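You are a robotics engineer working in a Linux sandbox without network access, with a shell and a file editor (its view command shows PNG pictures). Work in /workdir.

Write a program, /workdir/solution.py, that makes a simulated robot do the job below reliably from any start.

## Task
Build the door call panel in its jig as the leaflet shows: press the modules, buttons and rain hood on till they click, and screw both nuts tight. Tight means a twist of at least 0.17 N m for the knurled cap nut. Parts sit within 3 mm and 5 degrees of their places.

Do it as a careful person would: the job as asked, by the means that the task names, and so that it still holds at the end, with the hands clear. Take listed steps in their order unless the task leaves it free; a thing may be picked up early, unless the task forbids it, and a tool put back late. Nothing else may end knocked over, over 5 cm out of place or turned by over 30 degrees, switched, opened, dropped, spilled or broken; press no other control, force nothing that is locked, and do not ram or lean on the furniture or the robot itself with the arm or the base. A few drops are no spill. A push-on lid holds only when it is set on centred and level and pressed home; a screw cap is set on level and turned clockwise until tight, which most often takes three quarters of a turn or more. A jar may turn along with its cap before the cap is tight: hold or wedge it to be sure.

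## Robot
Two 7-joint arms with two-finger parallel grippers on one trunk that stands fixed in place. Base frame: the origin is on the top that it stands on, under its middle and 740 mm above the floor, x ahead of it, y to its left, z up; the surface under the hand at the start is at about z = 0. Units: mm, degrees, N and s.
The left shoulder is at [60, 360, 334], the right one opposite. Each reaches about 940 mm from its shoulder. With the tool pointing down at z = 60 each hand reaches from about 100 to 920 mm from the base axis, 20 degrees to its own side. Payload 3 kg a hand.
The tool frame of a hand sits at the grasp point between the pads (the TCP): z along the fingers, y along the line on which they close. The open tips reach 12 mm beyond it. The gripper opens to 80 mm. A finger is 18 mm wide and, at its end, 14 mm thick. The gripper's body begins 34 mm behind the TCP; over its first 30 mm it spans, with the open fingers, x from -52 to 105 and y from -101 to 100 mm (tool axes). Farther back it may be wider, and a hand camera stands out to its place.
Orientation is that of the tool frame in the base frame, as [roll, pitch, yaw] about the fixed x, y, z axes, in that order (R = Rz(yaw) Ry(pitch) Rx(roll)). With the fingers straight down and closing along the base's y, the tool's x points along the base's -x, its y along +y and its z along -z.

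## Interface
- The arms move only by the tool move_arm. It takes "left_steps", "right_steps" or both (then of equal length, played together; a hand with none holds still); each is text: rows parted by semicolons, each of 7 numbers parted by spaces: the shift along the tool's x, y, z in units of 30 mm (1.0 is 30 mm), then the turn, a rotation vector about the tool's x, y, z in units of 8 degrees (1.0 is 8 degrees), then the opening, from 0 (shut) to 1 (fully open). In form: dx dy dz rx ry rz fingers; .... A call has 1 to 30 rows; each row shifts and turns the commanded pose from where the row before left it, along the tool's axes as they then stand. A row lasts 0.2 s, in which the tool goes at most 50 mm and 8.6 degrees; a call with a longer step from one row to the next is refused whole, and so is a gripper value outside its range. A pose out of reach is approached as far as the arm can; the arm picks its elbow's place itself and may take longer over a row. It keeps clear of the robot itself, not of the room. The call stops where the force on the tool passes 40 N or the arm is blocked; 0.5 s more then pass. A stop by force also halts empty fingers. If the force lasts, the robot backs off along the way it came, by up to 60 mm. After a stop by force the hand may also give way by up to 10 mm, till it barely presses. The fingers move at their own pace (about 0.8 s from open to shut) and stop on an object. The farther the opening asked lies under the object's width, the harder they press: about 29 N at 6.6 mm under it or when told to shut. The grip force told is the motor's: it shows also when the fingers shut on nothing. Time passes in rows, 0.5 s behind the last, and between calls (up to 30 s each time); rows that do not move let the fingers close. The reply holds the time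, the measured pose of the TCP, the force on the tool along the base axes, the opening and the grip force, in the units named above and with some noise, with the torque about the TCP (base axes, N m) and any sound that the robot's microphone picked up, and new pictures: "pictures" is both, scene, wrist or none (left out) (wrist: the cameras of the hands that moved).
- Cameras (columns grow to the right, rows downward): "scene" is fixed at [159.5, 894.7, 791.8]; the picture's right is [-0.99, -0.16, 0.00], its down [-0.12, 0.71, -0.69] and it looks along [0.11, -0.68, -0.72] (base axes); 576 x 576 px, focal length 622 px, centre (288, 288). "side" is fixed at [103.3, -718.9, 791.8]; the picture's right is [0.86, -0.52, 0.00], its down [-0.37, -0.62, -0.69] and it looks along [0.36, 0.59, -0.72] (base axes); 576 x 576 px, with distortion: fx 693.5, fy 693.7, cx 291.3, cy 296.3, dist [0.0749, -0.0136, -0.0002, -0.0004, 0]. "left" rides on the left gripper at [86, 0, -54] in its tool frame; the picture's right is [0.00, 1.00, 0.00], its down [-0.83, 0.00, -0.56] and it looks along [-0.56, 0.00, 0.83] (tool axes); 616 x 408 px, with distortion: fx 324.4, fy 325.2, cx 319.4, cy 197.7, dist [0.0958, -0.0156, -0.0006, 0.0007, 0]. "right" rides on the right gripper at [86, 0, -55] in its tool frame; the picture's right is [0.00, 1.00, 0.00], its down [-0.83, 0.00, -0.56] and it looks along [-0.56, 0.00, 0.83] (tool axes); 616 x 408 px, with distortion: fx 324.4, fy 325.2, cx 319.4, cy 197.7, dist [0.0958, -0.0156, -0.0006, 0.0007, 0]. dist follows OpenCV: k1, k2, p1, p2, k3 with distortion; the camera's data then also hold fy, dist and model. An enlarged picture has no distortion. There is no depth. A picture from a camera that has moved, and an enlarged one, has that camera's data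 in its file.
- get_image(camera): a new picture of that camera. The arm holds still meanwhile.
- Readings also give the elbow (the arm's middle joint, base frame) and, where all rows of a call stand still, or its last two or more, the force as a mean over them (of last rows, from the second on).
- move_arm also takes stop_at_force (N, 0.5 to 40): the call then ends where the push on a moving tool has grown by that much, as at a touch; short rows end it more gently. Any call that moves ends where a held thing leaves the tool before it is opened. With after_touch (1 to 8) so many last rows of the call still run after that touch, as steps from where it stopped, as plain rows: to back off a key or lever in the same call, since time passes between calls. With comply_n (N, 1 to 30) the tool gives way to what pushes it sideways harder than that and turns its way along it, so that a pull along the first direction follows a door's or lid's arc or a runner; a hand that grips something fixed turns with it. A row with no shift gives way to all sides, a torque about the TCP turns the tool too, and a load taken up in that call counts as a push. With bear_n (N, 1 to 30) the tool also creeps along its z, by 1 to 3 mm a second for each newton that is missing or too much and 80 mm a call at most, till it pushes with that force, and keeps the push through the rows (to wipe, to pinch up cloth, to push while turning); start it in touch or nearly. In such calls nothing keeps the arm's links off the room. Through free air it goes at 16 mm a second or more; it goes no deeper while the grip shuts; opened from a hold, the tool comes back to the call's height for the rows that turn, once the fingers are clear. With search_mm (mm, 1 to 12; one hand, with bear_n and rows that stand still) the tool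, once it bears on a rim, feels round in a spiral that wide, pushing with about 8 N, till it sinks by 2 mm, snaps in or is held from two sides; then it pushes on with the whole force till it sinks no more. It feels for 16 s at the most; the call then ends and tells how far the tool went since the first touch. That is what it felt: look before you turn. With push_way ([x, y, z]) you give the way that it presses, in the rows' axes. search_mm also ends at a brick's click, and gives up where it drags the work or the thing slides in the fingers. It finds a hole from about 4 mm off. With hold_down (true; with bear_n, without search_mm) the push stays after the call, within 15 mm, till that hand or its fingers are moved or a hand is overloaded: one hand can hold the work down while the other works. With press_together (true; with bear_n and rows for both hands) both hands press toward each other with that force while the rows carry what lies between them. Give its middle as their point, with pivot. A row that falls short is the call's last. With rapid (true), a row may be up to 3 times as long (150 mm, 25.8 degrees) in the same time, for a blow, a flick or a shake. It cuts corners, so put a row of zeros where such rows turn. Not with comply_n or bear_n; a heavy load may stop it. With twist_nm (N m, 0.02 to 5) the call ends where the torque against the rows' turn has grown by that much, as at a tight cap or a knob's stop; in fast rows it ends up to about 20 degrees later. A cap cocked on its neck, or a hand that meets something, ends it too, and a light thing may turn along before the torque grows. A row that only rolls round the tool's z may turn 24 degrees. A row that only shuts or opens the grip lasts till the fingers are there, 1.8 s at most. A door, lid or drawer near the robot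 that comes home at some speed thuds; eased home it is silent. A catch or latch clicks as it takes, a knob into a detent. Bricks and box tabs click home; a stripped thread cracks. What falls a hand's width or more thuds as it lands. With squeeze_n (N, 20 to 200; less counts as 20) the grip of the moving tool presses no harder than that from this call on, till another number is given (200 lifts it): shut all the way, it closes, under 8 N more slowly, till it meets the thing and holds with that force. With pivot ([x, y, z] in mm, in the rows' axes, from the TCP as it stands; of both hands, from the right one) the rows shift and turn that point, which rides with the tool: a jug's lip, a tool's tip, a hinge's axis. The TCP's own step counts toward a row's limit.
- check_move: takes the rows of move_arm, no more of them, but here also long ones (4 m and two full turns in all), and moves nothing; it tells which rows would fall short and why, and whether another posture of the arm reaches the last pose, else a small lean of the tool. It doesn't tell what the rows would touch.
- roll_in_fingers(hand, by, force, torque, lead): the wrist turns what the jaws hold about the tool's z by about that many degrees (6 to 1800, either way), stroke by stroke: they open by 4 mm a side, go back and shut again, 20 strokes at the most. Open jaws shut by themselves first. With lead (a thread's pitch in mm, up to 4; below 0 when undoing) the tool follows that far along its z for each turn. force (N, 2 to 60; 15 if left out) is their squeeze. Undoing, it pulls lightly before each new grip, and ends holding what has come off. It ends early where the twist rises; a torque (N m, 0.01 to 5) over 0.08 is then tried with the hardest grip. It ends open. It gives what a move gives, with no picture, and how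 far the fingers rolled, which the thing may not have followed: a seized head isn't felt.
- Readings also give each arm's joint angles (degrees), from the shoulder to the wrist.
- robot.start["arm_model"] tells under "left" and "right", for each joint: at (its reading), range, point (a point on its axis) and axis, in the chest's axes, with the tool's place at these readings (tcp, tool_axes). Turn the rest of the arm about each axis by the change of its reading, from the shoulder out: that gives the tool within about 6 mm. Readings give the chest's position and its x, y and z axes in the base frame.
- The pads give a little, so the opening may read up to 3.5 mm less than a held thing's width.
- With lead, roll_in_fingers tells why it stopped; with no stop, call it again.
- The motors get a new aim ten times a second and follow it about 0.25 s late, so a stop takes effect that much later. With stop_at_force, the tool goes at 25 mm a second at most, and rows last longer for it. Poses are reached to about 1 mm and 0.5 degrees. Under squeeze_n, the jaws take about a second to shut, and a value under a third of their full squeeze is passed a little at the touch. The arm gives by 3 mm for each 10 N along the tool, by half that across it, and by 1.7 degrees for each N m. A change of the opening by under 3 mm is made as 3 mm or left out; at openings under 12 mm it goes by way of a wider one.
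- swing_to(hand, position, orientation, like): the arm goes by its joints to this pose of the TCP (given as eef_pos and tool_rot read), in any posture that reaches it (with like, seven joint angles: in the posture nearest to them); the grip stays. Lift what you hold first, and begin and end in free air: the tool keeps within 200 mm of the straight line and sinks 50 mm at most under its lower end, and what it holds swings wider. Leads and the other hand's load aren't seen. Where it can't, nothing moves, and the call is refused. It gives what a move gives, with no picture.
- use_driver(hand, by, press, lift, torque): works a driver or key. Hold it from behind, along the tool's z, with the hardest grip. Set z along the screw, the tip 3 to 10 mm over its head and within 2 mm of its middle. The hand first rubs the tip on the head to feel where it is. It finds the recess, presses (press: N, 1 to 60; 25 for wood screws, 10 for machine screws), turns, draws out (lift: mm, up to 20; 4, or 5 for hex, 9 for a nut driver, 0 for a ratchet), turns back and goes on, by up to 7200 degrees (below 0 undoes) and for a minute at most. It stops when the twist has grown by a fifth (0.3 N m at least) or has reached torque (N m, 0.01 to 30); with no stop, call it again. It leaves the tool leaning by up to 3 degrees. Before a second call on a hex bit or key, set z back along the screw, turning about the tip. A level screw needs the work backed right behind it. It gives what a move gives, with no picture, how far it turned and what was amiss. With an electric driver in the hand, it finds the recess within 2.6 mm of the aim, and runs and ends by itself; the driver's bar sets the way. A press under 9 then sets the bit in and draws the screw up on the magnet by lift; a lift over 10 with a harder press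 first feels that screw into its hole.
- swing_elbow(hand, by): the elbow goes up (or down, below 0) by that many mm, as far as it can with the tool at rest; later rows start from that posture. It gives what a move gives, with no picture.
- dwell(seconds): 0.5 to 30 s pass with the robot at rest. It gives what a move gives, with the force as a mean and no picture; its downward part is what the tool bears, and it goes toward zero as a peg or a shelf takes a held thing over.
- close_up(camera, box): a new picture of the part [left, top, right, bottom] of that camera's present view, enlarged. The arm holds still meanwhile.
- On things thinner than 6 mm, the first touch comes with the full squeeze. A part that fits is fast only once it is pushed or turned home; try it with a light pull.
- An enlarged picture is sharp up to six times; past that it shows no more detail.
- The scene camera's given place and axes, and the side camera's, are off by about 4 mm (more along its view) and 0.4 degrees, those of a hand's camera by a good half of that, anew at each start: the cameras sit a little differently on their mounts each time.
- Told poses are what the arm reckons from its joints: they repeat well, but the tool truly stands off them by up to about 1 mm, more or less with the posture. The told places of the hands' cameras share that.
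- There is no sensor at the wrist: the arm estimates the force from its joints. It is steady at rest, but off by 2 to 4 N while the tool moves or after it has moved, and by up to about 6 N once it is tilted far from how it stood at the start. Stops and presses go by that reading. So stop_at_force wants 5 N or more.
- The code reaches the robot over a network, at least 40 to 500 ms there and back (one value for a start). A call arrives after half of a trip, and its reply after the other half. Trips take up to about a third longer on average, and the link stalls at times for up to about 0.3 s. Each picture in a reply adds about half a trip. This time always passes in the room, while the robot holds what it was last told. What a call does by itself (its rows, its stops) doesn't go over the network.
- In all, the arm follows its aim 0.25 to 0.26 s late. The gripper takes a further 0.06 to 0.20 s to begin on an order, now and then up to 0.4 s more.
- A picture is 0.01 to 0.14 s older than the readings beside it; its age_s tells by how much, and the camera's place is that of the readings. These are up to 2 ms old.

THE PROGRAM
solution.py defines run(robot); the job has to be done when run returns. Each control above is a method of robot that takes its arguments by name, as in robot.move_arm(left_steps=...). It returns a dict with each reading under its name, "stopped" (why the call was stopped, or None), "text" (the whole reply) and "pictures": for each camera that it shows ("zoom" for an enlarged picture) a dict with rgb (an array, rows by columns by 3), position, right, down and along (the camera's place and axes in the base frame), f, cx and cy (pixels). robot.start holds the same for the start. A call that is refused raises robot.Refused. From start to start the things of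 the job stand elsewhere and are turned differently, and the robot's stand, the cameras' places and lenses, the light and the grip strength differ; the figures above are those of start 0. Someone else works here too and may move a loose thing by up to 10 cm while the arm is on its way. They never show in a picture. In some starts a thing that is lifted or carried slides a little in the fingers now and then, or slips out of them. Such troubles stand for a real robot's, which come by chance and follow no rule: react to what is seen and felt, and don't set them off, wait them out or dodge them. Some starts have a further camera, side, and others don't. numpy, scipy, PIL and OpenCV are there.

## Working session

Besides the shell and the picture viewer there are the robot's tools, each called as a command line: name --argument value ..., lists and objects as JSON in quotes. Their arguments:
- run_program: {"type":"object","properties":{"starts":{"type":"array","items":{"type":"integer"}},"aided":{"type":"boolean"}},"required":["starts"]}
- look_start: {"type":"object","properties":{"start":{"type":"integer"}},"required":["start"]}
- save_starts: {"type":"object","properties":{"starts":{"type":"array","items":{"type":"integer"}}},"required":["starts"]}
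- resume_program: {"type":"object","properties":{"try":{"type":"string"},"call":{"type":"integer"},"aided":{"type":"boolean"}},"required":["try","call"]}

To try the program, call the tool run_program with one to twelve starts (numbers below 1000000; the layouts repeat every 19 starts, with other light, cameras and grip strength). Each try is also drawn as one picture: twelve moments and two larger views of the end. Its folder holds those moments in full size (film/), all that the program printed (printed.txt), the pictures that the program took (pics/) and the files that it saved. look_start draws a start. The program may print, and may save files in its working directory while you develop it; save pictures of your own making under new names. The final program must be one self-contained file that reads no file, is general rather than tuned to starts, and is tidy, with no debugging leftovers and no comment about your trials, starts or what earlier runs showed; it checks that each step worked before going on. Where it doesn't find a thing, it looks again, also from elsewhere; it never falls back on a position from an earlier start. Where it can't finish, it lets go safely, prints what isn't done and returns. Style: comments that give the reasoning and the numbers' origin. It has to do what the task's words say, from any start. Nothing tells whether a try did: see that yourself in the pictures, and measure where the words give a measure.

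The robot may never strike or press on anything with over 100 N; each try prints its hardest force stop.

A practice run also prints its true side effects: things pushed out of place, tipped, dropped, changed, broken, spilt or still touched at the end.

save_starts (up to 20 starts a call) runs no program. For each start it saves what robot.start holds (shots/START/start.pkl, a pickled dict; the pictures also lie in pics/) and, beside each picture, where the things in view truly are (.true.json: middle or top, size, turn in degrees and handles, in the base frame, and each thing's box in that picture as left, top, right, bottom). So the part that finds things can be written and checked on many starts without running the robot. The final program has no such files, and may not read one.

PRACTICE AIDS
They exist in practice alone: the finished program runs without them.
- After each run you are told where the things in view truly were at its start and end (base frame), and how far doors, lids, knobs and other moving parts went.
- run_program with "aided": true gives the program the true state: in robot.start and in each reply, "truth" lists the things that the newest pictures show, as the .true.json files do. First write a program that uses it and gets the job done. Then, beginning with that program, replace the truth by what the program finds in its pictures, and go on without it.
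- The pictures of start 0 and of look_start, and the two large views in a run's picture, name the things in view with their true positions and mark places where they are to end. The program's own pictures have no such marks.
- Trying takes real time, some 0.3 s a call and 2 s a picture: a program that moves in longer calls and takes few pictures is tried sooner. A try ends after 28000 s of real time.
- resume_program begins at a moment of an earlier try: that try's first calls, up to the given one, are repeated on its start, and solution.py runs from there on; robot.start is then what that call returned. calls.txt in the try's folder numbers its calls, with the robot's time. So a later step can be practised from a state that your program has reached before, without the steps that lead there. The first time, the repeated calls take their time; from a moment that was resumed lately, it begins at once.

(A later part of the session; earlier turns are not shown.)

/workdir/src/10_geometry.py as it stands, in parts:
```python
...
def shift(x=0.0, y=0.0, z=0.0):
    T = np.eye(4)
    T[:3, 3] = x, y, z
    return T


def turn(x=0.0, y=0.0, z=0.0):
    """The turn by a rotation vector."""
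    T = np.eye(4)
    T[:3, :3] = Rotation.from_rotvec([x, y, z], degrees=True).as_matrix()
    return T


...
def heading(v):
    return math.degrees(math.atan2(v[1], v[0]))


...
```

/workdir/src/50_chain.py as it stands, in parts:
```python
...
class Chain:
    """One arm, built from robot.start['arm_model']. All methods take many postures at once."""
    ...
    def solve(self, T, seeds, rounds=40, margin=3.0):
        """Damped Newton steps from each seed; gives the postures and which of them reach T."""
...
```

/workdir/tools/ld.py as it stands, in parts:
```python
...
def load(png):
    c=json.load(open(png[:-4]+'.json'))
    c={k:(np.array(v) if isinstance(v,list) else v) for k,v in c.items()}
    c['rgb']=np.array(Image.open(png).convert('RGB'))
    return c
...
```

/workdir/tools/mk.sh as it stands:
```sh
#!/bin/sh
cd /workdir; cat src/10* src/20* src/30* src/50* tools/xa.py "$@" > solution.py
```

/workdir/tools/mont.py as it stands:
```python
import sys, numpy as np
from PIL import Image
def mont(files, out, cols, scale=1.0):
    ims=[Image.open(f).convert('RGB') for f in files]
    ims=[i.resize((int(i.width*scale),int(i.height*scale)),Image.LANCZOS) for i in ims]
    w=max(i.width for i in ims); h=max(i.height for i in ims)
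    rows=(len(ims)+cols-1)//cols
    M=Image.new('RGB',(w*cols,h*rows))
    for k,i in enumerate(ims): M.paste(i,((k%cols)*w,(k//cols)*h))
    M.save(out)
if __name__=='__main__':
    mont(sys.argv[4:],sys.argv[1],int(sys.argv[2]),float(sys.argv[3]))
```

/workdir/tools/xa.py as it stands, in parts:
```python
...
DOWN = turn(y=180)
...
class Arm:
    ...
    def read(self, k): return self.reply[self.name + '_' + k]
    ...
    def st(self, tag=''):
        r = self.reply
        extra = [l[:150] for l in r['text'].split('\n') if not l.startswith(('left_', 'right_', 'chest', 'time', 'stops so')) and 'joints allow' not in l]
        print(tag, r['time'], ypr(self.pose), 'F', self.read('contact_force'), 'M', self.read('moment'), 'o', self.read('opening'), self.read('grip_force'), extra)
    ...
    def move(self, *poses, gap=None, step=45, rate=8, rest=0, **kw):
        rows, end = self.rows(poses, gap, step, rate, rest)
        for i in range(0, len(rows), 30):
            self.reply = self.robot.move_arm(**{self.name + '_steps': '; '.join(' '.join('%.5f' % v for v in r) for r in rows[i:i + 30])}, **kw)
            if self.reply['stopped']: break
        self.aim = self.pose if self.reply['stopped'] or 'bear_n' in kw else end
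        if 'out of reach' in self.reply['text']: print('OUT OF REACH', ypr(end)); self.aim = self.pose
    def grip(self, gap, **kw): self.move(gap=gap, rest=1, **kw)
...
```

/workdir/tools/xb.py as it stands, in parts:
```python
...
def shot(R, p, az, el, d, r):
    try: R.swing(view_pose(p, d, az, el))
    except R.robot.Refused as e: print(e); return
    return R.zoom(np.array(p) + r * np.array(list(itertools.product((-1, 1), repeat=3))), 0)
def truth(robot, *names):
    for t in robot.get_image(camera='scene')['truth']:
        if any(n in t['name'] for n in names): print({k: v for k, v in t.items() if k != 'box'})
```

resume_program --try "012_start18" --call 329 --aided true

```text
start 18: the program ran to its end; ended at 533 s after 22 calls; force stops 0; side effects: cp nut0 is still touched; picture: runs/014_start18/film.png
truly, at the start (base frame, mm): panel backplate middle [345.0, 41.0, 21.0], turned -96.0 degrees; long bus board middle [322.0, 329.0, 9.0], turned -51.0 degrees; panel fascia middle [456.0, 91.0, 10.0], turned -89.0 degrees; camera module middle [460.0, -260.0, 13.0], turned 108.0 degrees; speaker module middle [363.0, -207.0, 13.0], turned 60.0 degrees; red flat button middle [487.0, -194.0, 9.0], turned -22.0 degrees; yellow flat button middle [432.0, -330.0, 9.0], turned 47.0 degrees; green flat button middle [173.0, -79.0, 9.0], turned 138.0 degrees; blue flat button middle [431.0, -190.0, 9.0], turned 97.0 degrees; reader module middle [489.0, -110.0, 13.0], turned 141.0 degrees; knurled cap nut middle [279.0, -226.0, 7.0], turned -1.0 degrees; knurled cap nut middle [359.0, -431.0, 7.0], turned 85.0 degrees; rain hood middle [70.0, -211.0, 17.0], turned 42.0 degrees; leaflet middle [666.0, 24.0, 133.0], turned -93.0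 degrees; sealed screw tub middle [696.0, -450.0, 32.0], turned -86.0 degrees
truly, at the end (base frame, mm): panel backplate middle [255.0, 49.0, 31.0], turned -90.0 degrees; long bus board middle [255.0, 49.0, 29.0], turned -90.0 degrees; panel fascia middle [255.0, 50.0, 36.0], turned -90.0 degrees; camera module middle [255.0, 147.0, 35.0], turned 90.0 degrees; speaker module middle [255.0, 109.0, 35.0], turned 90.0 degrees; knurled cap nut middle [278.0, -226.0, 87.0], turned -2.0 degrees; rain hood middle [70.0, -211.0, 17.0], turned 42.0 degrees
{'name': 'panel backplate', 'centre': [256.0, 49.0, 31.0], 'size': [284.0, 48.0, 43.0], 'yaw': -90.0, 'tilt': 0, 'foot_top_z': [10.0, 53.0]}
{'name': 'panel fascia', 'centre': [257.0, 52.0, 46.0], 'size': [284.0, 48.0, 20.0], 'yaw': -90.0, 'tilt': 0, 'foot_top_z': [36.0, 56.0]}
search 503.1 [254.2, 47.3, 44.5, 180.0, -0.1, -89.8] F [0.7, -0.7, -2.0] M [-0.04, 0.07, 0.14] o 47.8 37.9 ['the right tool went since the first touch: [-1.7, -2.0, -9.8]', 'stopped in row 4 (right hand): it sank and bears again, or is held from two sides; the commanded pose is now the measured one']
orce: 37.9
right_joint angles: [14.3, 29.5, 42.0, 141.2, -51.6, 25.0, 11.1]
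right_elbow: [248.8, -255.0, 579.0]
right joints allow a turn about the tool's z of: [190.0, -230.0]
the right tool went since the first touch: [-1.7, -2.0, -9.8]
chest position: [0.1, 0.1, 334.1]
chest axes: [[1.0, 0.0, 0.0], [0.0, 1.0, 0.0], [0.0, 0.0, 1.0]]
stops so far: 1, the hardest at 145 N
stopped in row 4 (right hand): it sank and bears again, or is held from two sides; the commanded pose is now the measured one
{'name': 'panel backplate', 'centre': [255.0, 49.0, 31.0], 'size': [284.0, 48.0, 43.0], 'yaw': -90.0, 'tilt': 0, 'foot_top_z': [10.0, 53.0]}
{'name': 'panel fascia', 'centre': [255.0, 50.0, 36.0], 'size': [284.0, 48.0, 20.0], 'yaw': -90.0, 'tilt': 0, 'foot_top_z': [26.0, 46.0]}
open 504.6 [254.3, 47.2, 44.5, 180.0, -0.2, -89.8] F [0.5, -0.9, -1.1] M [0.05, -0.03, 0.1] o 59.8 0.0 []
{'name': 'panel backplate', 'centre': [255.0, 49.0, 31.0], 'size': [284.0, 48.0, 43.0], 'yaw': -90.0, 'tilt': 0, 'foot_top_z': [10.0, 53.0]}
{'name': 'panel fascia', 'centre': [255.0, 50.0, 36.0], 'size': [284.0, 48.0, 20.0], 'yaw': -90.0, 'tilt': 0, 'foot_top_z': [26.0, 46.0]}
look  nut 1 [277.63, -227.56, 0.0, 0.0, 0.0, -90.55] moved [-0.37 -0.56  0.    0.   -0.   -0.55] support 0.66
at grasp 529.7 [277.2, -227.6, 15.1, 179.9, 0.0, -90.7] F [-0.3, -0.4, -2.0] M [0.04, -0.14, 0.05] o 43.8 0.1 []
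shut 531.1 [277.8, -227.7, 15.2, -180.0, 0.0, -90.7] F [-0.5, -0.4, -2.3] M [0.0, -0.08, 0.08] o 23.0 37.7 []
lifted 533.0 [277.5, -227.6, 95.5, -180.0, 0.0, -90.7] F [0.6, -1.5, -2.8] M [0.2, 0.05, -0.01] o 23.0 38.2 []
look held nut 2 [276.9, -225.69, 79.48, -0.34, 1.08, -90.61] moved [-0.43  1.77 -0.83  1.08  0.33 -0.06] support 0.65
[1.6, 0.52, 16.06, -179.65, 0.14, -1.69]
```

```bash
cd /workdir && python tools/mont.py view/a.png 3 0.9 runs/014_start18/pics/*zoom.png runs/014_start18/or*.png; tail -4 runs/014_start18/calls.txt
```

```text
348 529.7 s move_arm
349 531.1 s move_arm
350 533.0 s move_arm
351 533.2 s close_up
```

View /workdir/view/a.png

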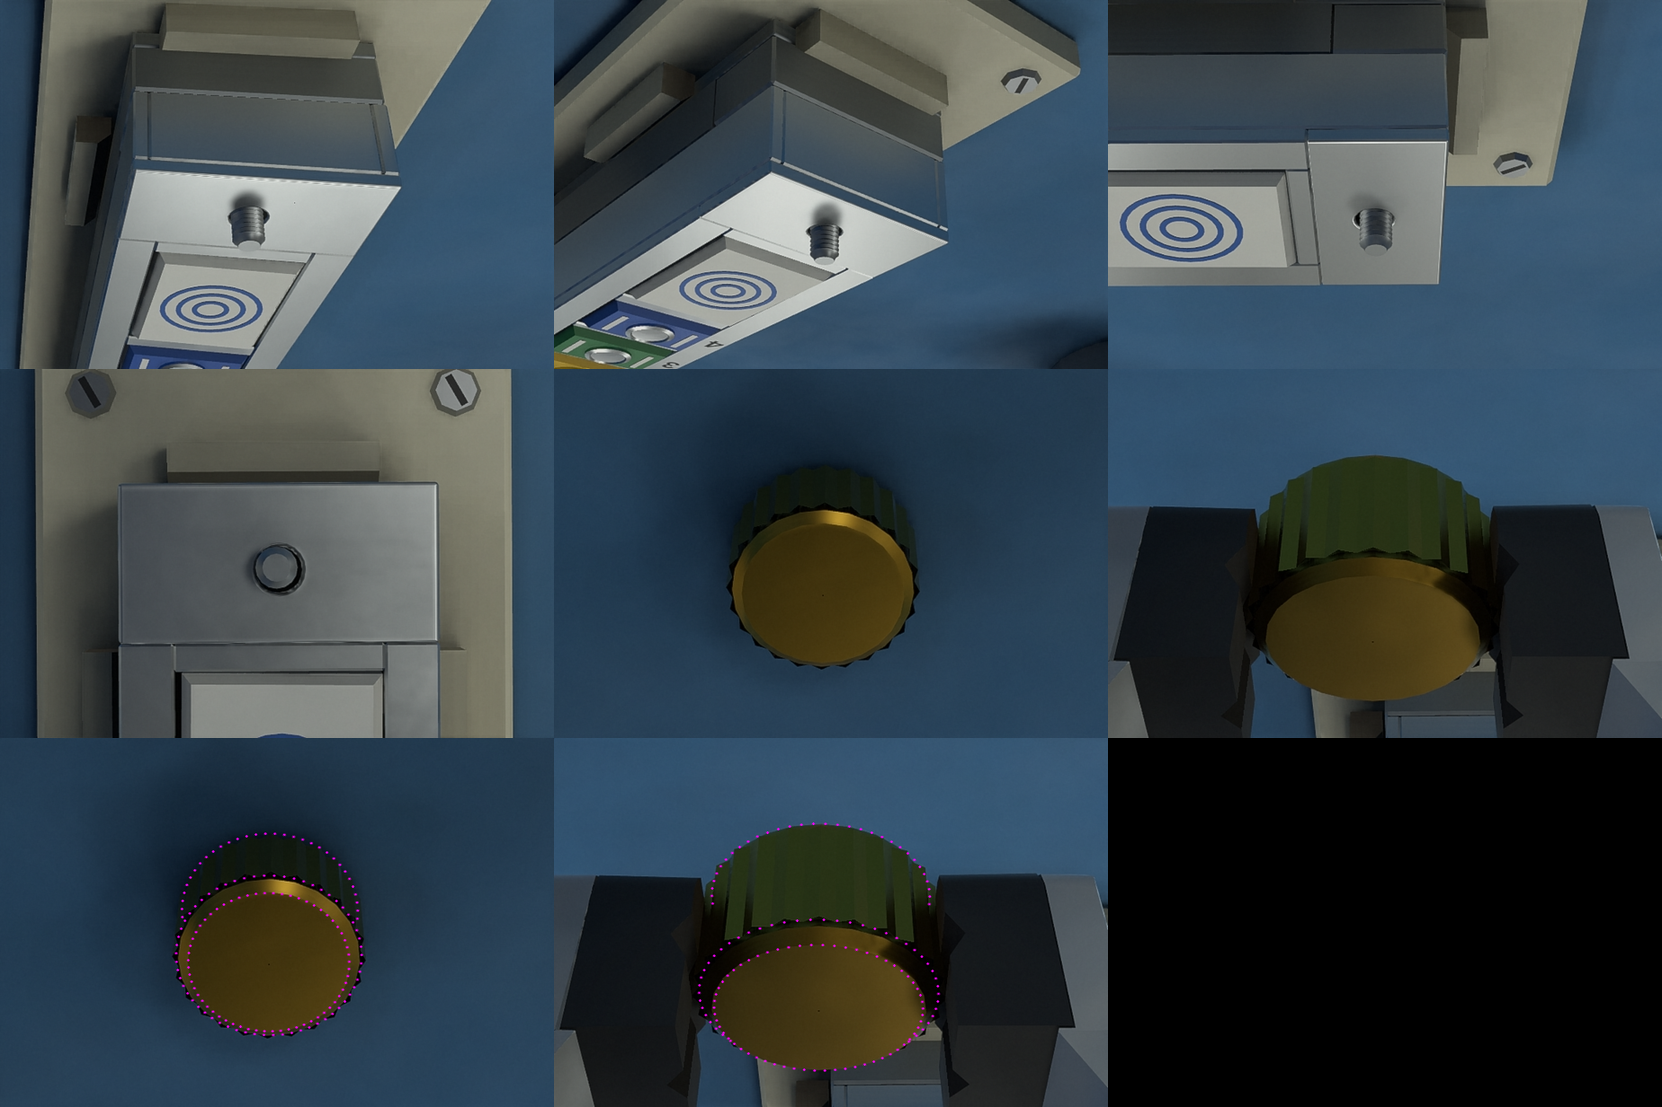

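```bash
cd /workdir && cat > tools/x6.py <<'E'

def run(robot):
    L, R = Arm(robot, 'left'), Arm(robot, 'right')
    R.gap = 0
    R.mount = shift(1.64, -1.56, 1.42) @ turn(.1, -.26, .09)
    T = shift(254.3, -81.5, 46.5 + 15) @ turn(z=90) @ DOWN
    R.move(shift(0, 0, 40) @ T); R.move(shift(0, 0, 14) @ T, step=8); R.st('hover')
    R.move(shift(0, 0, -2) @ T, step=1.5, stop_at_force=6); R.st('down'); truth(robot, 'nut', 'fascia')
    R.move(rest=4, bear_n=5); R.st('bear'); truth(robot, 'nut')
    for i in range(4):
        R.reply = robot.roll_in_fingers(hand='right', by=360, force=30, torque=0.25, lead=1.0); R.aim = R.pose; R.st('roll'); print(R.reply['text'][-400:]); truth(robot, 'nut', 'backplate')
    R.gap = 40
    R.move(shift(0, 0, 60) @ R.aim, step=10)
    shot(R, [254.3, -81.5, 50], 130, 62, 210, 20)
E
tools/mk.sh tools/xb.py tools/x6.py
```

```text
(no output)
```

resume_program --try "014_start18" --call 350 --aided true

```text
start 18: the program ran to its end; ended at 666 s after 17 calls; force stops 0; side effects: none; picture: runs/015_start18/film.png
truly, at the start (base frame, mm): panel backplate middle [345.0, 41.0, 21.0], turned -96.0 degrees; long bus board middle [322.0, 329.0, 9.0], turned -51.0 degrees; panel fascia middle [456.0, 91.0, 10.0], turned -89.0 degrees; camera module middle [460.0, -260.0, 13.0], turned 108.0 degrees; speaker module middle [363.0, -207.0, 13.0], turned 60.0 degrees; red flat button middle [487.0, -194.0, 9.0], turned -22.0 degrees; yellow flat button middle [432.0, -330.0, 9.0], turned 47.0 degrees; green flat button middle [173.0, -79.0, 9.0], turned 138.0 degrees; blue flat button middle [431.0, -190.0, 9.0], turned 97.0 degrees; reader module middle [489.0, -110.0, 13.0], turned 141.0 degrees; knurled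 cap nut middle [279.0, -226.0, 7.0], turned -1.0 degrees; knurled cap nut middle [359.0, -431.0, 7.0], turned 85.0 degrees; rain hood middle [70.0, -211.0, 17.0], turned 42.0 degrees; leaflet middle [666.0, 24.0, 133.0], turned -93.0 degrees; sealed screw tub middle [696.0, -450.0, 32.0], turned -86.0 degrees
truly, at the end (base frame, mm): panel backplate middle [256.0, 50.0, 31.0], turned -90.0 degrees; long bus board middle [256.0, 49.0, 29.0], turned -90.0 degrees; panel fascia middle [256.0, 50.0, 36.0], turned -90.0 degrees; camera module middle [256.0, 147.0, 35.0], turned 90.0 degrees; speaker module middle [256.0, 109.0, 35.0], turned 90.0 degrees; red flat button middle [256.0, 57.0, 35.0], turned 90.0 degrees; yellow flat button middle [256.0, 35.0, 35.0], turned 89.0 degrees; green flat button middle [256.0, 13.0, 35.0], turned 91.0 degrees; blue flat button middle [256.0, -9.0, 35.0], turned 90.0 degrees; reader module middle [256.0, -44.0, 35.0], turned -91.0 degrees; knurled cap nut middle [257.0, -79.0, 54.0], turned -2.0 degrees; rain hood middle [70.0, -211.0, 17.0], turned 42.0 degrees; leaflet middle [666.0, 24.0, 133.0], turned -93.0 degrees
_z': [51.0, 64.0]}
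roll 597.9 [256.2, -79.1, 64.2, -179.8, -0.1, -90.2] F [0.5, -0.4, -2.1] M [0.1, -0.01, 0.09] o 37.0 0.0 ['fingers rolled: 360.0', 'strokes: 3']
.5, -0.4, -2.1]
right_mean force: [0.5, -0.33, -2.14]
right_moment: [0.1, -0.01, 0.09]
right_opening: 37.0
right_grip_force: 0.0
right_joint angles: [98.9, 33.7, -55.2, 140.0, -122.8, -32.6, 86.4]
right_elbow: [94.0, -136.9, 571.2]
chest position: [0.1, 0.1, 334.1]
chest axes: [[1.0, 0.0, 0.0], [0.0, 1.0, 0.0], [0.0, 0.0, 1.0]]
stops so far: 2, the hardest at 145 N
fingers rolled: 360.0
strokes: 3
{'name': 'panel backplate', 'centre': [256.0, 50.0, 31.0], 'size': [284.0, 48.0, 43.0], 'yaw': -90.0, 'tilt': 0, 'foot_top_z': [10.0, 53.0]}
{'name': 'knurled cap nut', 'centre': [256.0, -79.0, 56.0], 'size': [24.0, 23.0, 13.0], 'yaw': -2.0, 'tilt': 0, 'foot_top_z': [50.0, 63.0]}
roll 627.0 [256.3, -79.6, 63.4, 179.9, -0.4, -90.3] F [0.7, -1.5, -2.1] M [0.34, 0.05, 0.24] o 36.2 0.1 ['fingers rolled: 360.0', 'strokes: 3']
7, -1.5, -2.1]
right_mean force: [0.72, -1.56, -2.04]
right_moment: [0.34, 0.05, 0.24]
right_opening: 36.2
right_grip_force: 0.1
right_joint angles: [98.4, 34.0, -54.6, 139.5, -123.3, -32.9, 87.1]
right_elbow: [94.9, -136.1, 569.0]
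chest position: [0.1, 0.1, 334.1]
chest axes: [[1.0, 0.0, 0.0], [0.0, 1.0, 0.0], [0.0, 0.0, 1.0]]
stops so far: 2, the hardest at 145 N
fingers rolled: 360.0
strokes: 3
{'name': 'panel backplate', 'centre': [256.0, 50.0, 31.0], 'size': [284.0, 48.0, 43.0], 'yaw': -90.0, 'tilt': 0, 'foot_top_z': [10.0, 53.0]}
{'name': 'knurled cap nut', 'centre': [257.0, -79.0, 55.0], 'size': [24.0, 23.0, 13.0], 'yaw': -2.0, 'tilt': 0, 'foot_top_z': [49.0, 62.0]}
roll 655.9 [256.0, -79.5, 62.3, 179.7, -0.1, -90.2] F [0.4, -0.6, -1.8] M [0.19, -0.17, -0.02] o 36.2 0.0 ['fingers rolled: 360.0', 'strokes: 3']
, -0.6, -1.8]
right_mean force: [0.4, -0.65, -1.48]
right_moment: [0.19, -0.17, -0.02]
right_opening: 36.2
right_grip_force: 0.0
right_joint angles: [97.9, 33.9, -54.3, 139.8, -122.7, -32.8, 86.1]
right_elbow: [97.0, -137.1, 569.1]
chest position: [0.1, 0.1, 334.1]
chest axes: [[1.0, 0.0, 0.0], [0.0, 1.0, 0.0], [0.0, 0.0, 1.0]]
stops so far: 2, the hardest at 145 N
fingers rolled: 360.0
strokes: 3
{'name': 'panel backplate', 'centre': [256.0, 50.0, 31.0], 'size': [284.0, 48.0, 43.0], 'yaw': -90.0, 'tilt': 0, 'foot_top_z': [10.0, 53.0]}
{'name': 'knurled cap nut', 'centre': [257.0, -79.0, 54.0], 'size': [24.0, 23.0, 13.0], 'yaw': -2.0, 'tilt': 0, 'foot_top_z': [48.0, 61.0]}
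```

```bash
cd /workdir && grep -v "^right_\|^chest\|^left_\|^stops\|joints allow" runs/015_start18/printed.txt | cut -c1-420; tail -24 runs/015_start18/calls.txt | tr '\n' ';'
```

```text
hover 536.4 [254.3, -81.7, 74.5, 180.0, 0.1, -89.9] F [1.0, -0.8, -1.9] M [0.1, -0.01, 0.17] o 23.0 38.2 []
down 538.6 [254.8, -81.6, 67.3, 180.0, 0.1, -89.9] F [0.4, -1.3, -1.9] M [0.27, -0.04, 0.3] o 23.0 38.2 ["stopped in row 7 (right hand): the force on the tool changed by as much as was asked; the commanded pose now lies on the row's line, as far along as t"]
{'name': 'panel fascia', 'centre': [255.0, 50.0, 36.0], 'size': [284.0, 48.0, 20.0], 'yaw': -90.0, 'tilt': 0, 'foot_top_z': [26.0, 46.0]}
{'name': 'knurled cap nut', 'centre': [255.0, -80.0, 58.0], 'size': [24.0, 23.0, 13.0], 'yaw': -2.0, 'tilt': 0, 'foot_top_z': [52.0, 65.0]}
bear 540.4 [254.8, -81.6, 67.3, -179.9, 0.1, -89.9] F [2.7, -1.7, 4.0] M [0.25, -0.04, 0.31] o 23.0 38.3 []
{'name': 'knurled cap nut', 'centre': [255.0, -80.0, 58.0], 'size': [24.0, 23.0, 13.0], 'yaw': -2.0, 'tilt': 0, 'foot_top_z': [52.0, 65.0]}
roll 569.0 [255.3, -78.8, 66.0, 180.0, 0.2, -90.2] F [0.2, -2.0, -0.9] M [0.34, -0.08, 0.14] o 36.2 0.2 ['fingers rolled: 360.0', 'strokes: 3']
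, -2.0, -0.9]
fingers rolled: 360.0
strokes: 3
{'name': 'panel backplate', 'centre': [256.0, 50.0, 31.0], 'size': [284.0, 48.0, 43.0], 'yaw': -90.0, 'tilt': 0, 'foot_top_z': [10.0, 53.0]}
{'name': 'knurled cap nut', 'centre': [256.0, -79.0, 57.0], 'size': [24.0, 23.0, 13.0], 'yaw': -2.0, 'tilt': 0, 'foot_top_z': [51.0, 64.0]}
roll 597.9 [256.2, -79.1, 64.2, -179.8, -0.1, -90.2] F [0.5, -0.4, -2.1] M [0.1, -0.01, 0.09] o 37.0 0.0 ['fingers rolled: 360.0', 'strokes: 3']
.5, -0.4, -2.1]
fingers rolled: 360.0
strokes: 3
{'name': 'panel backplate', 'centre': [256.0, 50.0, 31.0], 'size': [284.0, 48.0, 43.0], 'yaw': -90.0, 'tilt': 0, 'foot_top_z': [10.0, 53.0]}
{'name': 'knurled cap nut', 'centre': [256.0, -79.0, 56.0], 'size': [24.0, 23.0, 13.0], 'yaw': -2.0, 'tilt': 0, 'foot_top_z': [50.0, 63.0]}
roll 627.0 [256.3, -79.6, 63.4, 179.9, -0.4, -90.3] F [0.7, -1.5, -2.1] M [0.34, 0.05, 0.24] o 36.2 0.1 ['fingers rolled: 360.0', 'strokes: 3']
7, -1.5, -2.1]
fingers rolled: 360.0
strokes: 3
{'name': 'panel backplate', 'centre': [256.0, 50.0, 31.0], 'size': [284.0, 48.0, 43.0], 'yaw': -90.0, 'tilt': 0, 'foot_top_z': [10.0, 53.0]}
{'name': 'knurled cap nut', 'centre': [257.0, -79.0, 55.0], 'size': [24.0, 23.0, 13.0], 'yaw': -2.0, 'tilt': 0, 'foot_top_z': [49.0, 62.0]}
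roll 655.9 [256.0, -79.5, 62.3, 179.7, -0.1, -90.2] F [0.4, -0.6, -1.8] M [0.19, -0.17, -0.02] o 36.2 0.0 ['fingers rolled: 360.0', 'strokes: 3']
, -0.6, -1.8]
fingers rolled: 360.0
strokes: 3
{'name': 'panel backplate', 'centre': [256.0, 50.0, 31.0], 'size': [284.0, 48.0, 43.0], 'yaw': -90.0, 'tilt': 0, 'foot_top_z': [10.0, 53.0]}
{'name': 'knurled cap nut', 'centre': [257.0, -79.0, 54.0], 'size': [24.0, 23.0, 13.0], 'yaw': -2.0, 'tilt': 0, 'foot_top_z': [48.0, 61.0]}
344 525.6 s swing_to;345 526.8 s move_arm;346 527.0 s close_up;347 528.6 s move_arm;348 529.7 s move_arm;349 531.1 s move_arm;350 533.0 s move_arm;351 534.8 s move_arm;352 536.4 s move_arm;353 538.6 s move_arm;354 538.8 s get_image;355 540.4 s move_arm;356 540.7 s get_image;357 569.0 s roll_in_fingers;358 569.2 s get_image;359 597.9 s roll_in_fingers;360 598.1 s get_image;361 627.0 s roll_in_fingers;362 627.3 s get_image;363 655.9 s roll_in_fingers;364 656.1 s get_image;365 658.2 s move_arm;366 665.1 s swing_to;367 665.4 s close_up;
```

```bash
cd /workdir && cat > tools/x7.py <<'E'

def run(robot):
    L, R = Arm(robot, 'left'), Arm(robot, 'right')
    T = R.pose
    for k in range(5):
        R.grip(0, squeeze_n=40); R.st('shut')
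        for i in range(3):
            R.move(R.aim @ turn(z=60) @ shift(0, 0, 1 / 6), twist_nm=0.15); R.st('turn')
            if R.reply['stopped']: break
        truth(robot, 'nut')
        if R.reply['stopped']: break
        R.grip(34)
        R.move(R.aim @ turn(z=-90), R.aim @ turn(z=-180), rate=8); R.st('back')
    for i in range(10):
        R.move(R.aim @ turn(z=3), rest=2); R.st('creep')
        if i % 3 == 0: truth(robot, 'nut', 'backplate')
E
tools/mk.sh tools/xb.py tools/x7.py
```

```text
(no output)
```

resume_program --try "015_start18" --call 363 --aided true

```text
start 18: the program ran to its end; ended at 673 s after 17 calls; force stops 0; side effects: cp nut0 is still touched; picture: runs/016_start18/film.png
truly, at the start (base frame, mm): panel backplate middle [345.0, 41.0, 21.0], turned -96.0 degrees; long bus board middle [322.0, 329.0, 9.0], turned -51.0 degrees; panel fascia middle [456.0, 91.0, 10.0], turned -89.0 degrees; camera module middle [460.0, -260.0, 13.0], turned 108.0 degrees; speaker module middle [363.0, -207.0, 13.0], turned 60.0 degrees; red flat button middle [487.0, -194.0, 9.0], turned -22.0 degrees; yellow flat button middle [432.0, -330.0, 9.0], turned 47.0 degrees; green flat button middle [173.0, -79.0, 9.0], turned 138.0 degrees; blue flat button middle [431.0, -190.0, 9.0], turned 97.0 degrees; reader module middle [489.0, -110.0, 13.0], turned 141.0 degrees; knurled cap nut middle [279.0, -226.0, 7.0], turned -1.0 degrees; knurled cap nut middle [359.0, -431.0, 7.0], turned 85.0 degrees; rain hood middle [70.0, -211.0, 17.0], turned 42.0 degrees; leaflet middle [666.0, 24.0, 133.0], turned -93.0 degrees; sealed screw tub middle [696.0, -450.0, 32.0], turned -86.0 degrees
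truly, at the end (base frame, mm): panel backplate middle [256.0, 49.0, 31.0], turned -90.0 degrees; panel fascia middle [256.0, 50.0, 36.0], turned -90.0 degrees; camera module middle [256.0, 147.0, 35.0], turned 90.0 degrees; speaker module middle [256.0, 109.0, 35.0], turned 90.0 degrees; green flat button middle [256.0, 13.0, 35.0], turned 91.0 degrees; blue flat button middle [256.0, -9.0, 35.0], turned 89.0 degrees; reader module middle [256.0, -44.0, 35.0], turned -91.0 degrees; knurled cap nut middle [256.0, -80.0, 54.0], turned -38.0 degrees; rain hood middle [70.0, -211.0, 17.0], turned 42.0 degrees; leaflet middle [666.0, 24.0, 133.0], turned -93.0 degrees
23.0, 13.0], 'yaw': -12.0, 'tilt': 0, 'foot_top_z': [48.0, 61.0]}
creep 660.0 [255.9, -79.7, 62.5, 179.8, -0.1, -102.8] F [0.4, -0.4, -0.7] M [0.16, 0.02, 0.02] o 22.9 37.7 []
{'name': 'panel backplate', 'centre': [256.0, 50.0, 31.0], 'size': [284.0, 48.0, 43.0], 'yaw': -90.0, 'tilt': 0, 'foot_top_z': [10.0, 53.0]}
{'name': 'knurled cap nut', 'centre': [256.0, -79.0, 54.0], 'size': [24.0, 23.0, 13.0], 'yaw': -14.0, 'tilt': 0, 'foot_top_z': [48.0, 61.0]}
creep 661.7 [256.0, -79.8, 62.5, 179.8, -0.1, -106.0] F [0.7, 0.3, -1.0] M [0.11, 0.1, 0.04] o 22.9 37.8 []
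creep 663.0 [255.8, -79.8, 62.5, 179.8, -0.2, -109.2] F [0.2, 0.0, -1.8] M [0.04, 0.05, 0.03] o 22.9 37.9 []
creep 664.3 [255.8, -79.8, 62.5, 179.8, -0.1, -112.0] F [0.9, 0.1, -1.2] M [-0.05, 0.03, 0.19] o 22.9 38.2 []
{'name': 'panel backplate', 'centre': [256.0, 50.0, 31.0], 'size': [284.0, 48.0, 43.0], 'yaw': -90.0, 'tilt': 0, 'foot_top_z': [10.0, 53.0]}
{'name': 'knurled cap nut', 'centre': [256.0, -79.0, 54.0], 'size': [24.0, 23.0, 13.0], 'yaw': -24.0, 'tilt': 0, 'foot_top_z': [48.0, 61.0]}
creep 666.0 [255.7, -79.8, 62.5, 179.8, -0.2, -115.1] F [-0.1, -0.7, -1.8] M [0.1, 0.15, -0.02] o 22.9 38.0 []
creep 667.3 [255.9, -79.8, 62.5, 179.9, -0.2, -118.0] F [1.1, -0.8, -1.0] M [0.17, 0.06, 0.13] o 22.9 37.9 []
creep 668.7 [255.6, -79.9, 62.5, 179.9, -0.2, -121.1] F [-0.5, 0.6, -1.8] M [0.03, -0.05, 0.06] o 22.9 37.8 []
{'name': 'panel backplate', 'centre': [256.0, 49.0, 31.0], 'size': [284.0, 48.0, 43.0], 'yaw': -90.0, 'tilt': 0, 'foot_top_z': [10.0, 53.0]}
{'name': 'knurled cap nut', 'centre': [256.0, -80.0, 54.0], 'size': [24.0, 23.0, 13.0], 'yaw': -33.0, 'tilt': 0, 'foot_top_z': [48.0, 61.0]}
creep 670.3 [255.7, -79.9, 62.5, 179.9, -0.2, -123.9] F [0.8, -0.5, -1.6] M [0.1, 0.08, 0.1] o 22.9 37.7 []
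creep 671.6 [255.6, -80.0, 62.4, 179.7, 0.4, -126.6] F [-1.0, 2.1, 3.3] M [-0.13, -0.21, 0.16] o 22.9 38.3 []
OUT OF REACH [256.0, -79.7, 62.6, 179.79, -0.24, -130.0]
creep 672.6 [255.6, -80.0, 62.4, 179.7, 0.4, -126.6] F [-1.0, 2.2, 3.3] M [-0.13, -0.21, 0.16] o 22.9 37.9 ['right hand out of reach, approached as far as the arm can: row 1 (row 1: joint 6, 7 at its end (1 is at the shoulder); short by 2.0 mm and 3.0 degrees']
{'name': 'panel backplate', 'centre': [256.0, 49.0, 31.0], 'size': [284.0, 48.0, 43.0], 'yaw': -90.0, 'tilt': 0, 'foot_top_z': [10.0, 53.0]}
{'name': 'knurled cap nut', 'centre': [256.0, -80.0, 54.0], 'size': [24.0, 23.0, 13.0], 'yaw': -38.0, 'tilt': 0, 'foot_top_z': [48.0, 61.0]}
```

```bash
cd /workdir && cut -c1-260 runs/016_start18/printed.txt
```

```text
shut 657.0 [255.9, -79.7, 62.6, 179.7, -0.1, -90.2] F [0.2, -0.6, -1.7] M [0.17, -0.18, -0.02] o 22.9 37.9 []
turn 658.3 [256.0, -79.7, 62.6, 179.7, -0.1, -100.0] F [0.5, -0.2, -1.0] M [0.07, -0.01, 0.3] o 22.9 37.5 ['stopped in row 3 (right hand): the torque grew by the amount asked; the commanded pose is now the measured one']
{'name': 'knurled cap nut', 'centre': [256.0, -79.0, 54.0], 'size': [24.0, 23.0, 13.0], 'yaw': -12.0, 'tilt': 0, 'foot_top_z': [48.0, 61.0]}
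creep 660.0 [255.9, -79.7, 62.5, 179.8, -0.1, -102.8] F [0.4, -0.4, -0.7] M [0.16, 0.02, 0.02] o 22.9 37.7 []
{'name': 'panel backplate', 'centre': [256.0, 50.0, 31.0], 'size': [284.0, 48.0, 43.0], 'yaw': -90.0, 'tilt': 0, 'foot_top_z': [10.0, 53.0]}
{'name': 'knurled cap nut', 'centre': [256.0, -79.0, 54.0], 'size': [24.0, 23.0, 13.0], 'yaw': -14.0, 'tilt': 0, 'foot_top_z': [48.0, 61.0]}
creep 661.7 [256.0, -79.8, 62.5, 179.8, -0.1, -106.0] F [0.7, 0.3, -1.0] M [0.11, 0.1, 0.04] o 22.9 37.8 []
creep 663.0 [255.8, -79.8, 62.5, 179.8, -0.2, -109.2] F [0.2, 0.0, -1.8] M [0.04, 0.05, 0.03] o 22.9 37.9 []
creep 664.3 [255.8, -79.8, 62.5, 179.8, -0.1, -112.0] F [0.9, 0.1, -1.2] M [-0.05, 0.03, 0.19] o 22.9 38.2 []
{'name': 'panel backplate', 'centre': [256.0, 50.0, 31.0], 'size': [284.0, 48.0, 43.0], 'yaw': -90.0, 'tilt': 0, 'foot_top_z': [10.0, 53.0]}
{'name': 'knurled cap nut', 'centre': [256.0, -79.0, 54.0], 'size': [24.0, 23.0, 13.0], 'yaw': -24.0, 'tilt': 0, 'foot_top_z': [48.0, 61.0]}
creep 666.0 [255.7, -79.8, 62.5, 179.8, -0.2, -115.1] F [-0.1, -0.7, -1.8] M [0.1, 0.15, -0.02] o 22.9 38.0 []
creep 667.3 [255.9, -79.8, 62.5, 179.9, -0.2, -118.0] F [1.1, -0.8, -1.0] M [0.17, 0.06, 0.13] o 22.9 37.9 []
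creep 668.7 [255.6, -79.9, 62.5, 179.9, -0.2, -121.1] F [-0.5, 0.6, -1.8] M [0.03, -0.05, 0.06] o 22.9 37.8 []
{'name': 'panel backplate', 'centre': [256.0, 49.0, 31.0], 'size': [284.0, 48.0, 43.0], 'yaw': -90.0, 'tilt': 0, 'foot_top_z': [10.0, 53.0]}
{'name': 'knurled cap nut', 'centre': [256.0, -80.0, 54.0], 'size': [24.0, 23.0, 13.0], 'yaw': -33.0, 'tilt': 0, 'foot_top_z': [48.0, 61.0]}
creep 670.3 [255.7, -79.9, 62.5, 179.9, -0.2, -123.9] F [0.8, -0.5, -1.6] M [0.1, 0.08, 0.1] o 22.9 37.7 []
creep 671.6 [255.6, -80.0, 62.4, 179.7, 0.4, -126.6] F [-1.0, 2.1, 3.3] M [-0.13, -0.21, 0.16] o 22.9 38.3 []
OUT OF REACH [256.0, -79.7, 62.6, 179.79, -0.24, -130.0]
creep 672.6 [255.6, -80.0, 62.4, 179.7, 0.4, -126.6] F [-1.0, 2.2, 3.3] M [-0.13, -0.21, 0.16] o 22.9 37.9 ['right hand out of reach, approached as far as the arm can: row 1 (row 1: joint 6, 7 at its end (1 is at the shoulder); short by 2.0 mm and 3.0 degrees'
{'name': 'panel backplate', 'centre': [256.0, 49.0, 31.0], 'size': [284.0, 48.0, 43.0], 'yaw': -90.0, 'tilt': 0, 'foot_top_z': [10.0, 53.0]}
{'name': 'knurled cap nut', 'centre': [256.0, -80.0, 54.0], 'size': [24.0, 23.0, 13.0], 'yaw': -38.0, 'tilt': 0, 'foot_top_z': [48.0, 61.0]}
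```

```bash
cd /workdir && python - <<'E'
import pickle
s=pickle.load(open('shots/18/start.pkl','rb'))
open('tools/xb.py','a').write('''
MODEL = %r
def natural(a, T):
    c = Chain(MODEL[a.name], np.array([0, 0, 334.]))
    az = heading(T[:3, 3] - c.shoulder) * c.axes[0, 2]
    q, ok = c.solve(T, [[az, 10, 0, 120, 0, 50, j] for j in (-180, -110, -45, 20, 90)])
    q = q[ok]
    if not len(q): print('no natural posture'); return None
    return q[np.argmin(np.abs(q[:, 6] + 45) + 2 * np.abs(q[:, 2]))].round(1).tolist()
_swing = Arm.swing
def swing(a, T, **kw):
    if 'like' not in kw:
        q = natural(a, T)
        if q: kw['like'] = q
    _swing(a, T, **kw)
Arm.swing = swing
''' % (s['arm_model'],))
E
cat > tools/x7.py <<'E'

def run(robot):
    L, R = Arm(robot, 'left'), Arm(robot, 'right')
    T = shift(255.2, -80.6, 62.4) @ turn(z=120) @ DOWN
    R.move(shift(0, 0, 80) @ R.aim, step=10)
    R.swing(shift(0, 0, 80) @ T); print(R.read('joint angles'))
    R.move(shift(0, 0, 20) @ T); R.move(T, step=5)
    for k in range(10):
        R.grip(0, squeeze_n=40); R.st('shut')
        for i in range(4):
            R.move(R.aim @ turn(z=30) @ shift(0, 0, 1 / 12), twist_nm=0.45, rate=4); R.st('turn')
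            if R.reply['stopped']: break
        truth(robot, 'nut'); print(R.read('joint angles'))
        if R.reply['stopped']: break
        R.grip(34)
        R.move(R.aim @ turn(z=-120), rate=8)
    for i in range(15):
        R.move(R.aim @ turn(z=2), rest=2); R.st('creep')
        if i % 2 == 0: truth(robot, 'nut')
    truth(robot, 'nut', 'backplate')
E
tools/mk.sh tools/xb.py tools/x7.py
```

```text
(no output)
```

resume_program --try "015_start18" --call 363 --aided true

```text
start 18: the program ran to its end; ended at 792 s after 79 calls; force stops 0; side effects: cp nut0 is still touched; picture: runs/017_start18/film.png
truly, at the start (base frame, mm): panel backplate middle [345.0, 41.0, 21.0], turned -96.0 degrees; long bus board middle [322.0, 329.0, 9.0], turned -51.0 degrees; panel fascia middle [456.0, 91.0, 10.0], turned -89.0 degrees; camera module middle [460.0, -260.0, 13.0], turned 108.0 degrees; speaker module middle [363.0, -207.0, 13.0], turned 60.0 degrees; red flat button middle [487.0, -194.0, 9.0], turned -22.0 degrees; yellow flat button middle [432.0, -330.0, 9.0], turned 47.0 degrees; green flat button middle [173.0, -79.0, 9.0], turned 138.0 degrees; blue flat button middle [431.0, -190.0, 9.0], turned 97.0 degrees; reader module middle [489.0, -110.0, 13.0], turned 141.0 degrees; knurled cap nut middle [279.0, -226.0, 7.0], turned -1.0 degrees; knurled cap nut middle [359.0, -431.0, 7.0], turned 85.0 degrees; rain hood middle [70.0, -211.0, 17.0], turned 42.0 degrees; leaflet middle [666.0, 24.0, 133.0], turned -93.0 degrees; sealed screw tub middle [696.0, -450.0, 32.0], turned -86.0 degrees
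truly, at the end (base frame, mm): panel backplate middle [256.0, 50.0, 31.0], turned -90.0 degrees; long bus board middle [256.0, 49.0, 29.0], turned -90.0 degrees; panel fascia middle [256.0, 50.0, 36.0], turned -91.0 degrees; camera module middle [257.0, 147.0, 35.0], turned 90.0 degrees; speaker module middle [256.0, 109.0, 35.0], turned 89.0 degrees; blue flat button middle [256.0, -9.0, 35.0], turned 89.0 degrees; reader module middle [255.0, -44.0, 35.0], turned -91.0 degrees; knurled cap nut middle [255.0, -79.0, 52.0], turned -15.0 degrees; knurled cap nut middle [359.0, -431.0, 7.0], turned 85.0 degrees; rain hood middle [70.0, -211.0, 17.0], turned 42.0 degrees; leaflet middle [666.0, 24.0, 133.0], turned -93.0 degrees
 'size': [24.0, 23.0, 13.0], 'yaw': 85.0, 'tilt': 0, 'foot_top_z': [0.0, 13.0]}
creep 781.2 [254.6, -80.0, 62.6, -180.0, 0.0, -102.4] F [2.1, -0.7, -2.4] M [0.2, 0.03, 0.26] o 22.9 38.3 []
creep 782.5 [254.6, -80.0, 62.6, -180.0, 0.0, -104.6] F [1.2, -1.2, -2.2] M [0.23, -0.05, 0.33] o 22.9 37.9 []
{'name': 'knurled cap nut', 'centre': [255.0, -79.0, 52.0], 'size': [24.0, 23.0, 13.0], 'yaw': -15.0, 'tilt': 0, 'foot_top_z': [46.0, 59.0]}
{'name': 'knurled cap nut', 'centre': [359.0, -431.0, 7.0], 'size': [24.0, 23.0, 13.0], 'yaw': 85.0, 'tilt': 0, 'foot_top_z': [0.0, 13.0]}
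creep 784.2 [254.6, -80.0, 62.6, -180.0, 0.0, -106.6] F [2.0, -0.8, -2.2] M [0.06, -0.01, 0.28] o 22.9 37.8 []
creep 785.5 [254.6, -79.9, 62.6, -180.0, 0.0, -108.7] F [2.2, -0.8, -2.5] M [0.15, 0.0, 0.3] o 22.9 37.9 []
{'name': 'knurled cap nut', 'centre': [255.0, -79.0, 52.0], 'size': [24.0, 23.0, 13.0], 'yaw': -15.0, 'tilt': 0, 'foot_top_z': [46.0, 59.0]}
{'name': 'knurled cap nut', 'centre': [359.0, -431.0, 7.0], 'size': [24.0, 23.0, 13.0], 'yaw': 85.0, 'tilt': 0, 'foot_top_z': [0.0, 13.0]}
creep 787.2 [254.6, -79.8, 62.6, -180.0, 0.0, -110.6] F [1.5, -0.4, -1.8] M [0.15, 0.06, 0.14] o 22.7 37.6 []
creep 788.5 [254.5, -79.9, 62.6, -180.0, 0.0, -112.6] F [1.5, -0.7, -1.4] M [0.21, 0.05, 0.23] o 22.7 38.2 []
{'name': 'knurled cap nut', 'centre': [255.0, -79.0, 52.0], 'size': [24.0, 23.0, 13.0], 'yaw': -15.0, 'tilt': 0, 'foot_top_z': [46.0, 59.0]}
{'name': 'knurled cap nut', 'centre': [359.0, -431.0, 7.0], 'size': [24.0, 23.0, 13.0], 'yaw': 85.0, 'tilt': 0, 'foot_top_z': [0.0, 13.0]}
creep 790.1 [254.5, -79.9, 62.6, 180.0, 0.0, -114.9] F [1.4, -0.4, -1.8] M [0.19, 0.07, 0.04] o 22.6 37.8 []
creep 791.5 [254.5, -79.9, 62.6, -180.0, 0.0, -117.1] F [1.1, -0.6, -1.5] M [0.06, 0.11, -0.01] o 22.4 37.6 []
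{'name': 'knurled cap nut', 'centre': [255.0, -79.0, 52.0], 'size': [24.0, 23.0, 13.0], 'yaw': -15.0, 'tilt': 0, 'foot_top_z': [46.0, 59.0]}
{'name': 'knurled cap nut', 'centre': [359.0, -431.0, 7.0], 'size': [24.0, 23.0, 13.0], 'yaw': 85.0, 'tilt': 0, 'foot_top_z': [0.0, 13.0]}
{'name': 'panel backplate', 'centre': [256.0, 50.0, 31.0], 'size': [284.0, 48.0, 43.0], 'yaw': -90.0, 'tilt': 0, 'foot_top_z': [10.0, 53.0]}
{'name': 'knurled cap nut', 'centre': [255.0, -79.0, 52.0], 'size': [24.0, 23.0, 13.0], 'yaw': -15.0, 'tilt': 0, 'foot_top_z': [46.0, 59.0]}
{'name': 'knurled cap nut', 'centre': [359.0, -431.0, 7.0], 'size': [24.0, 23.0, 13.0], 'yaw': 85.0, 'tilt': 0, 'foot_top_z': [0.0, 13.0]}
```

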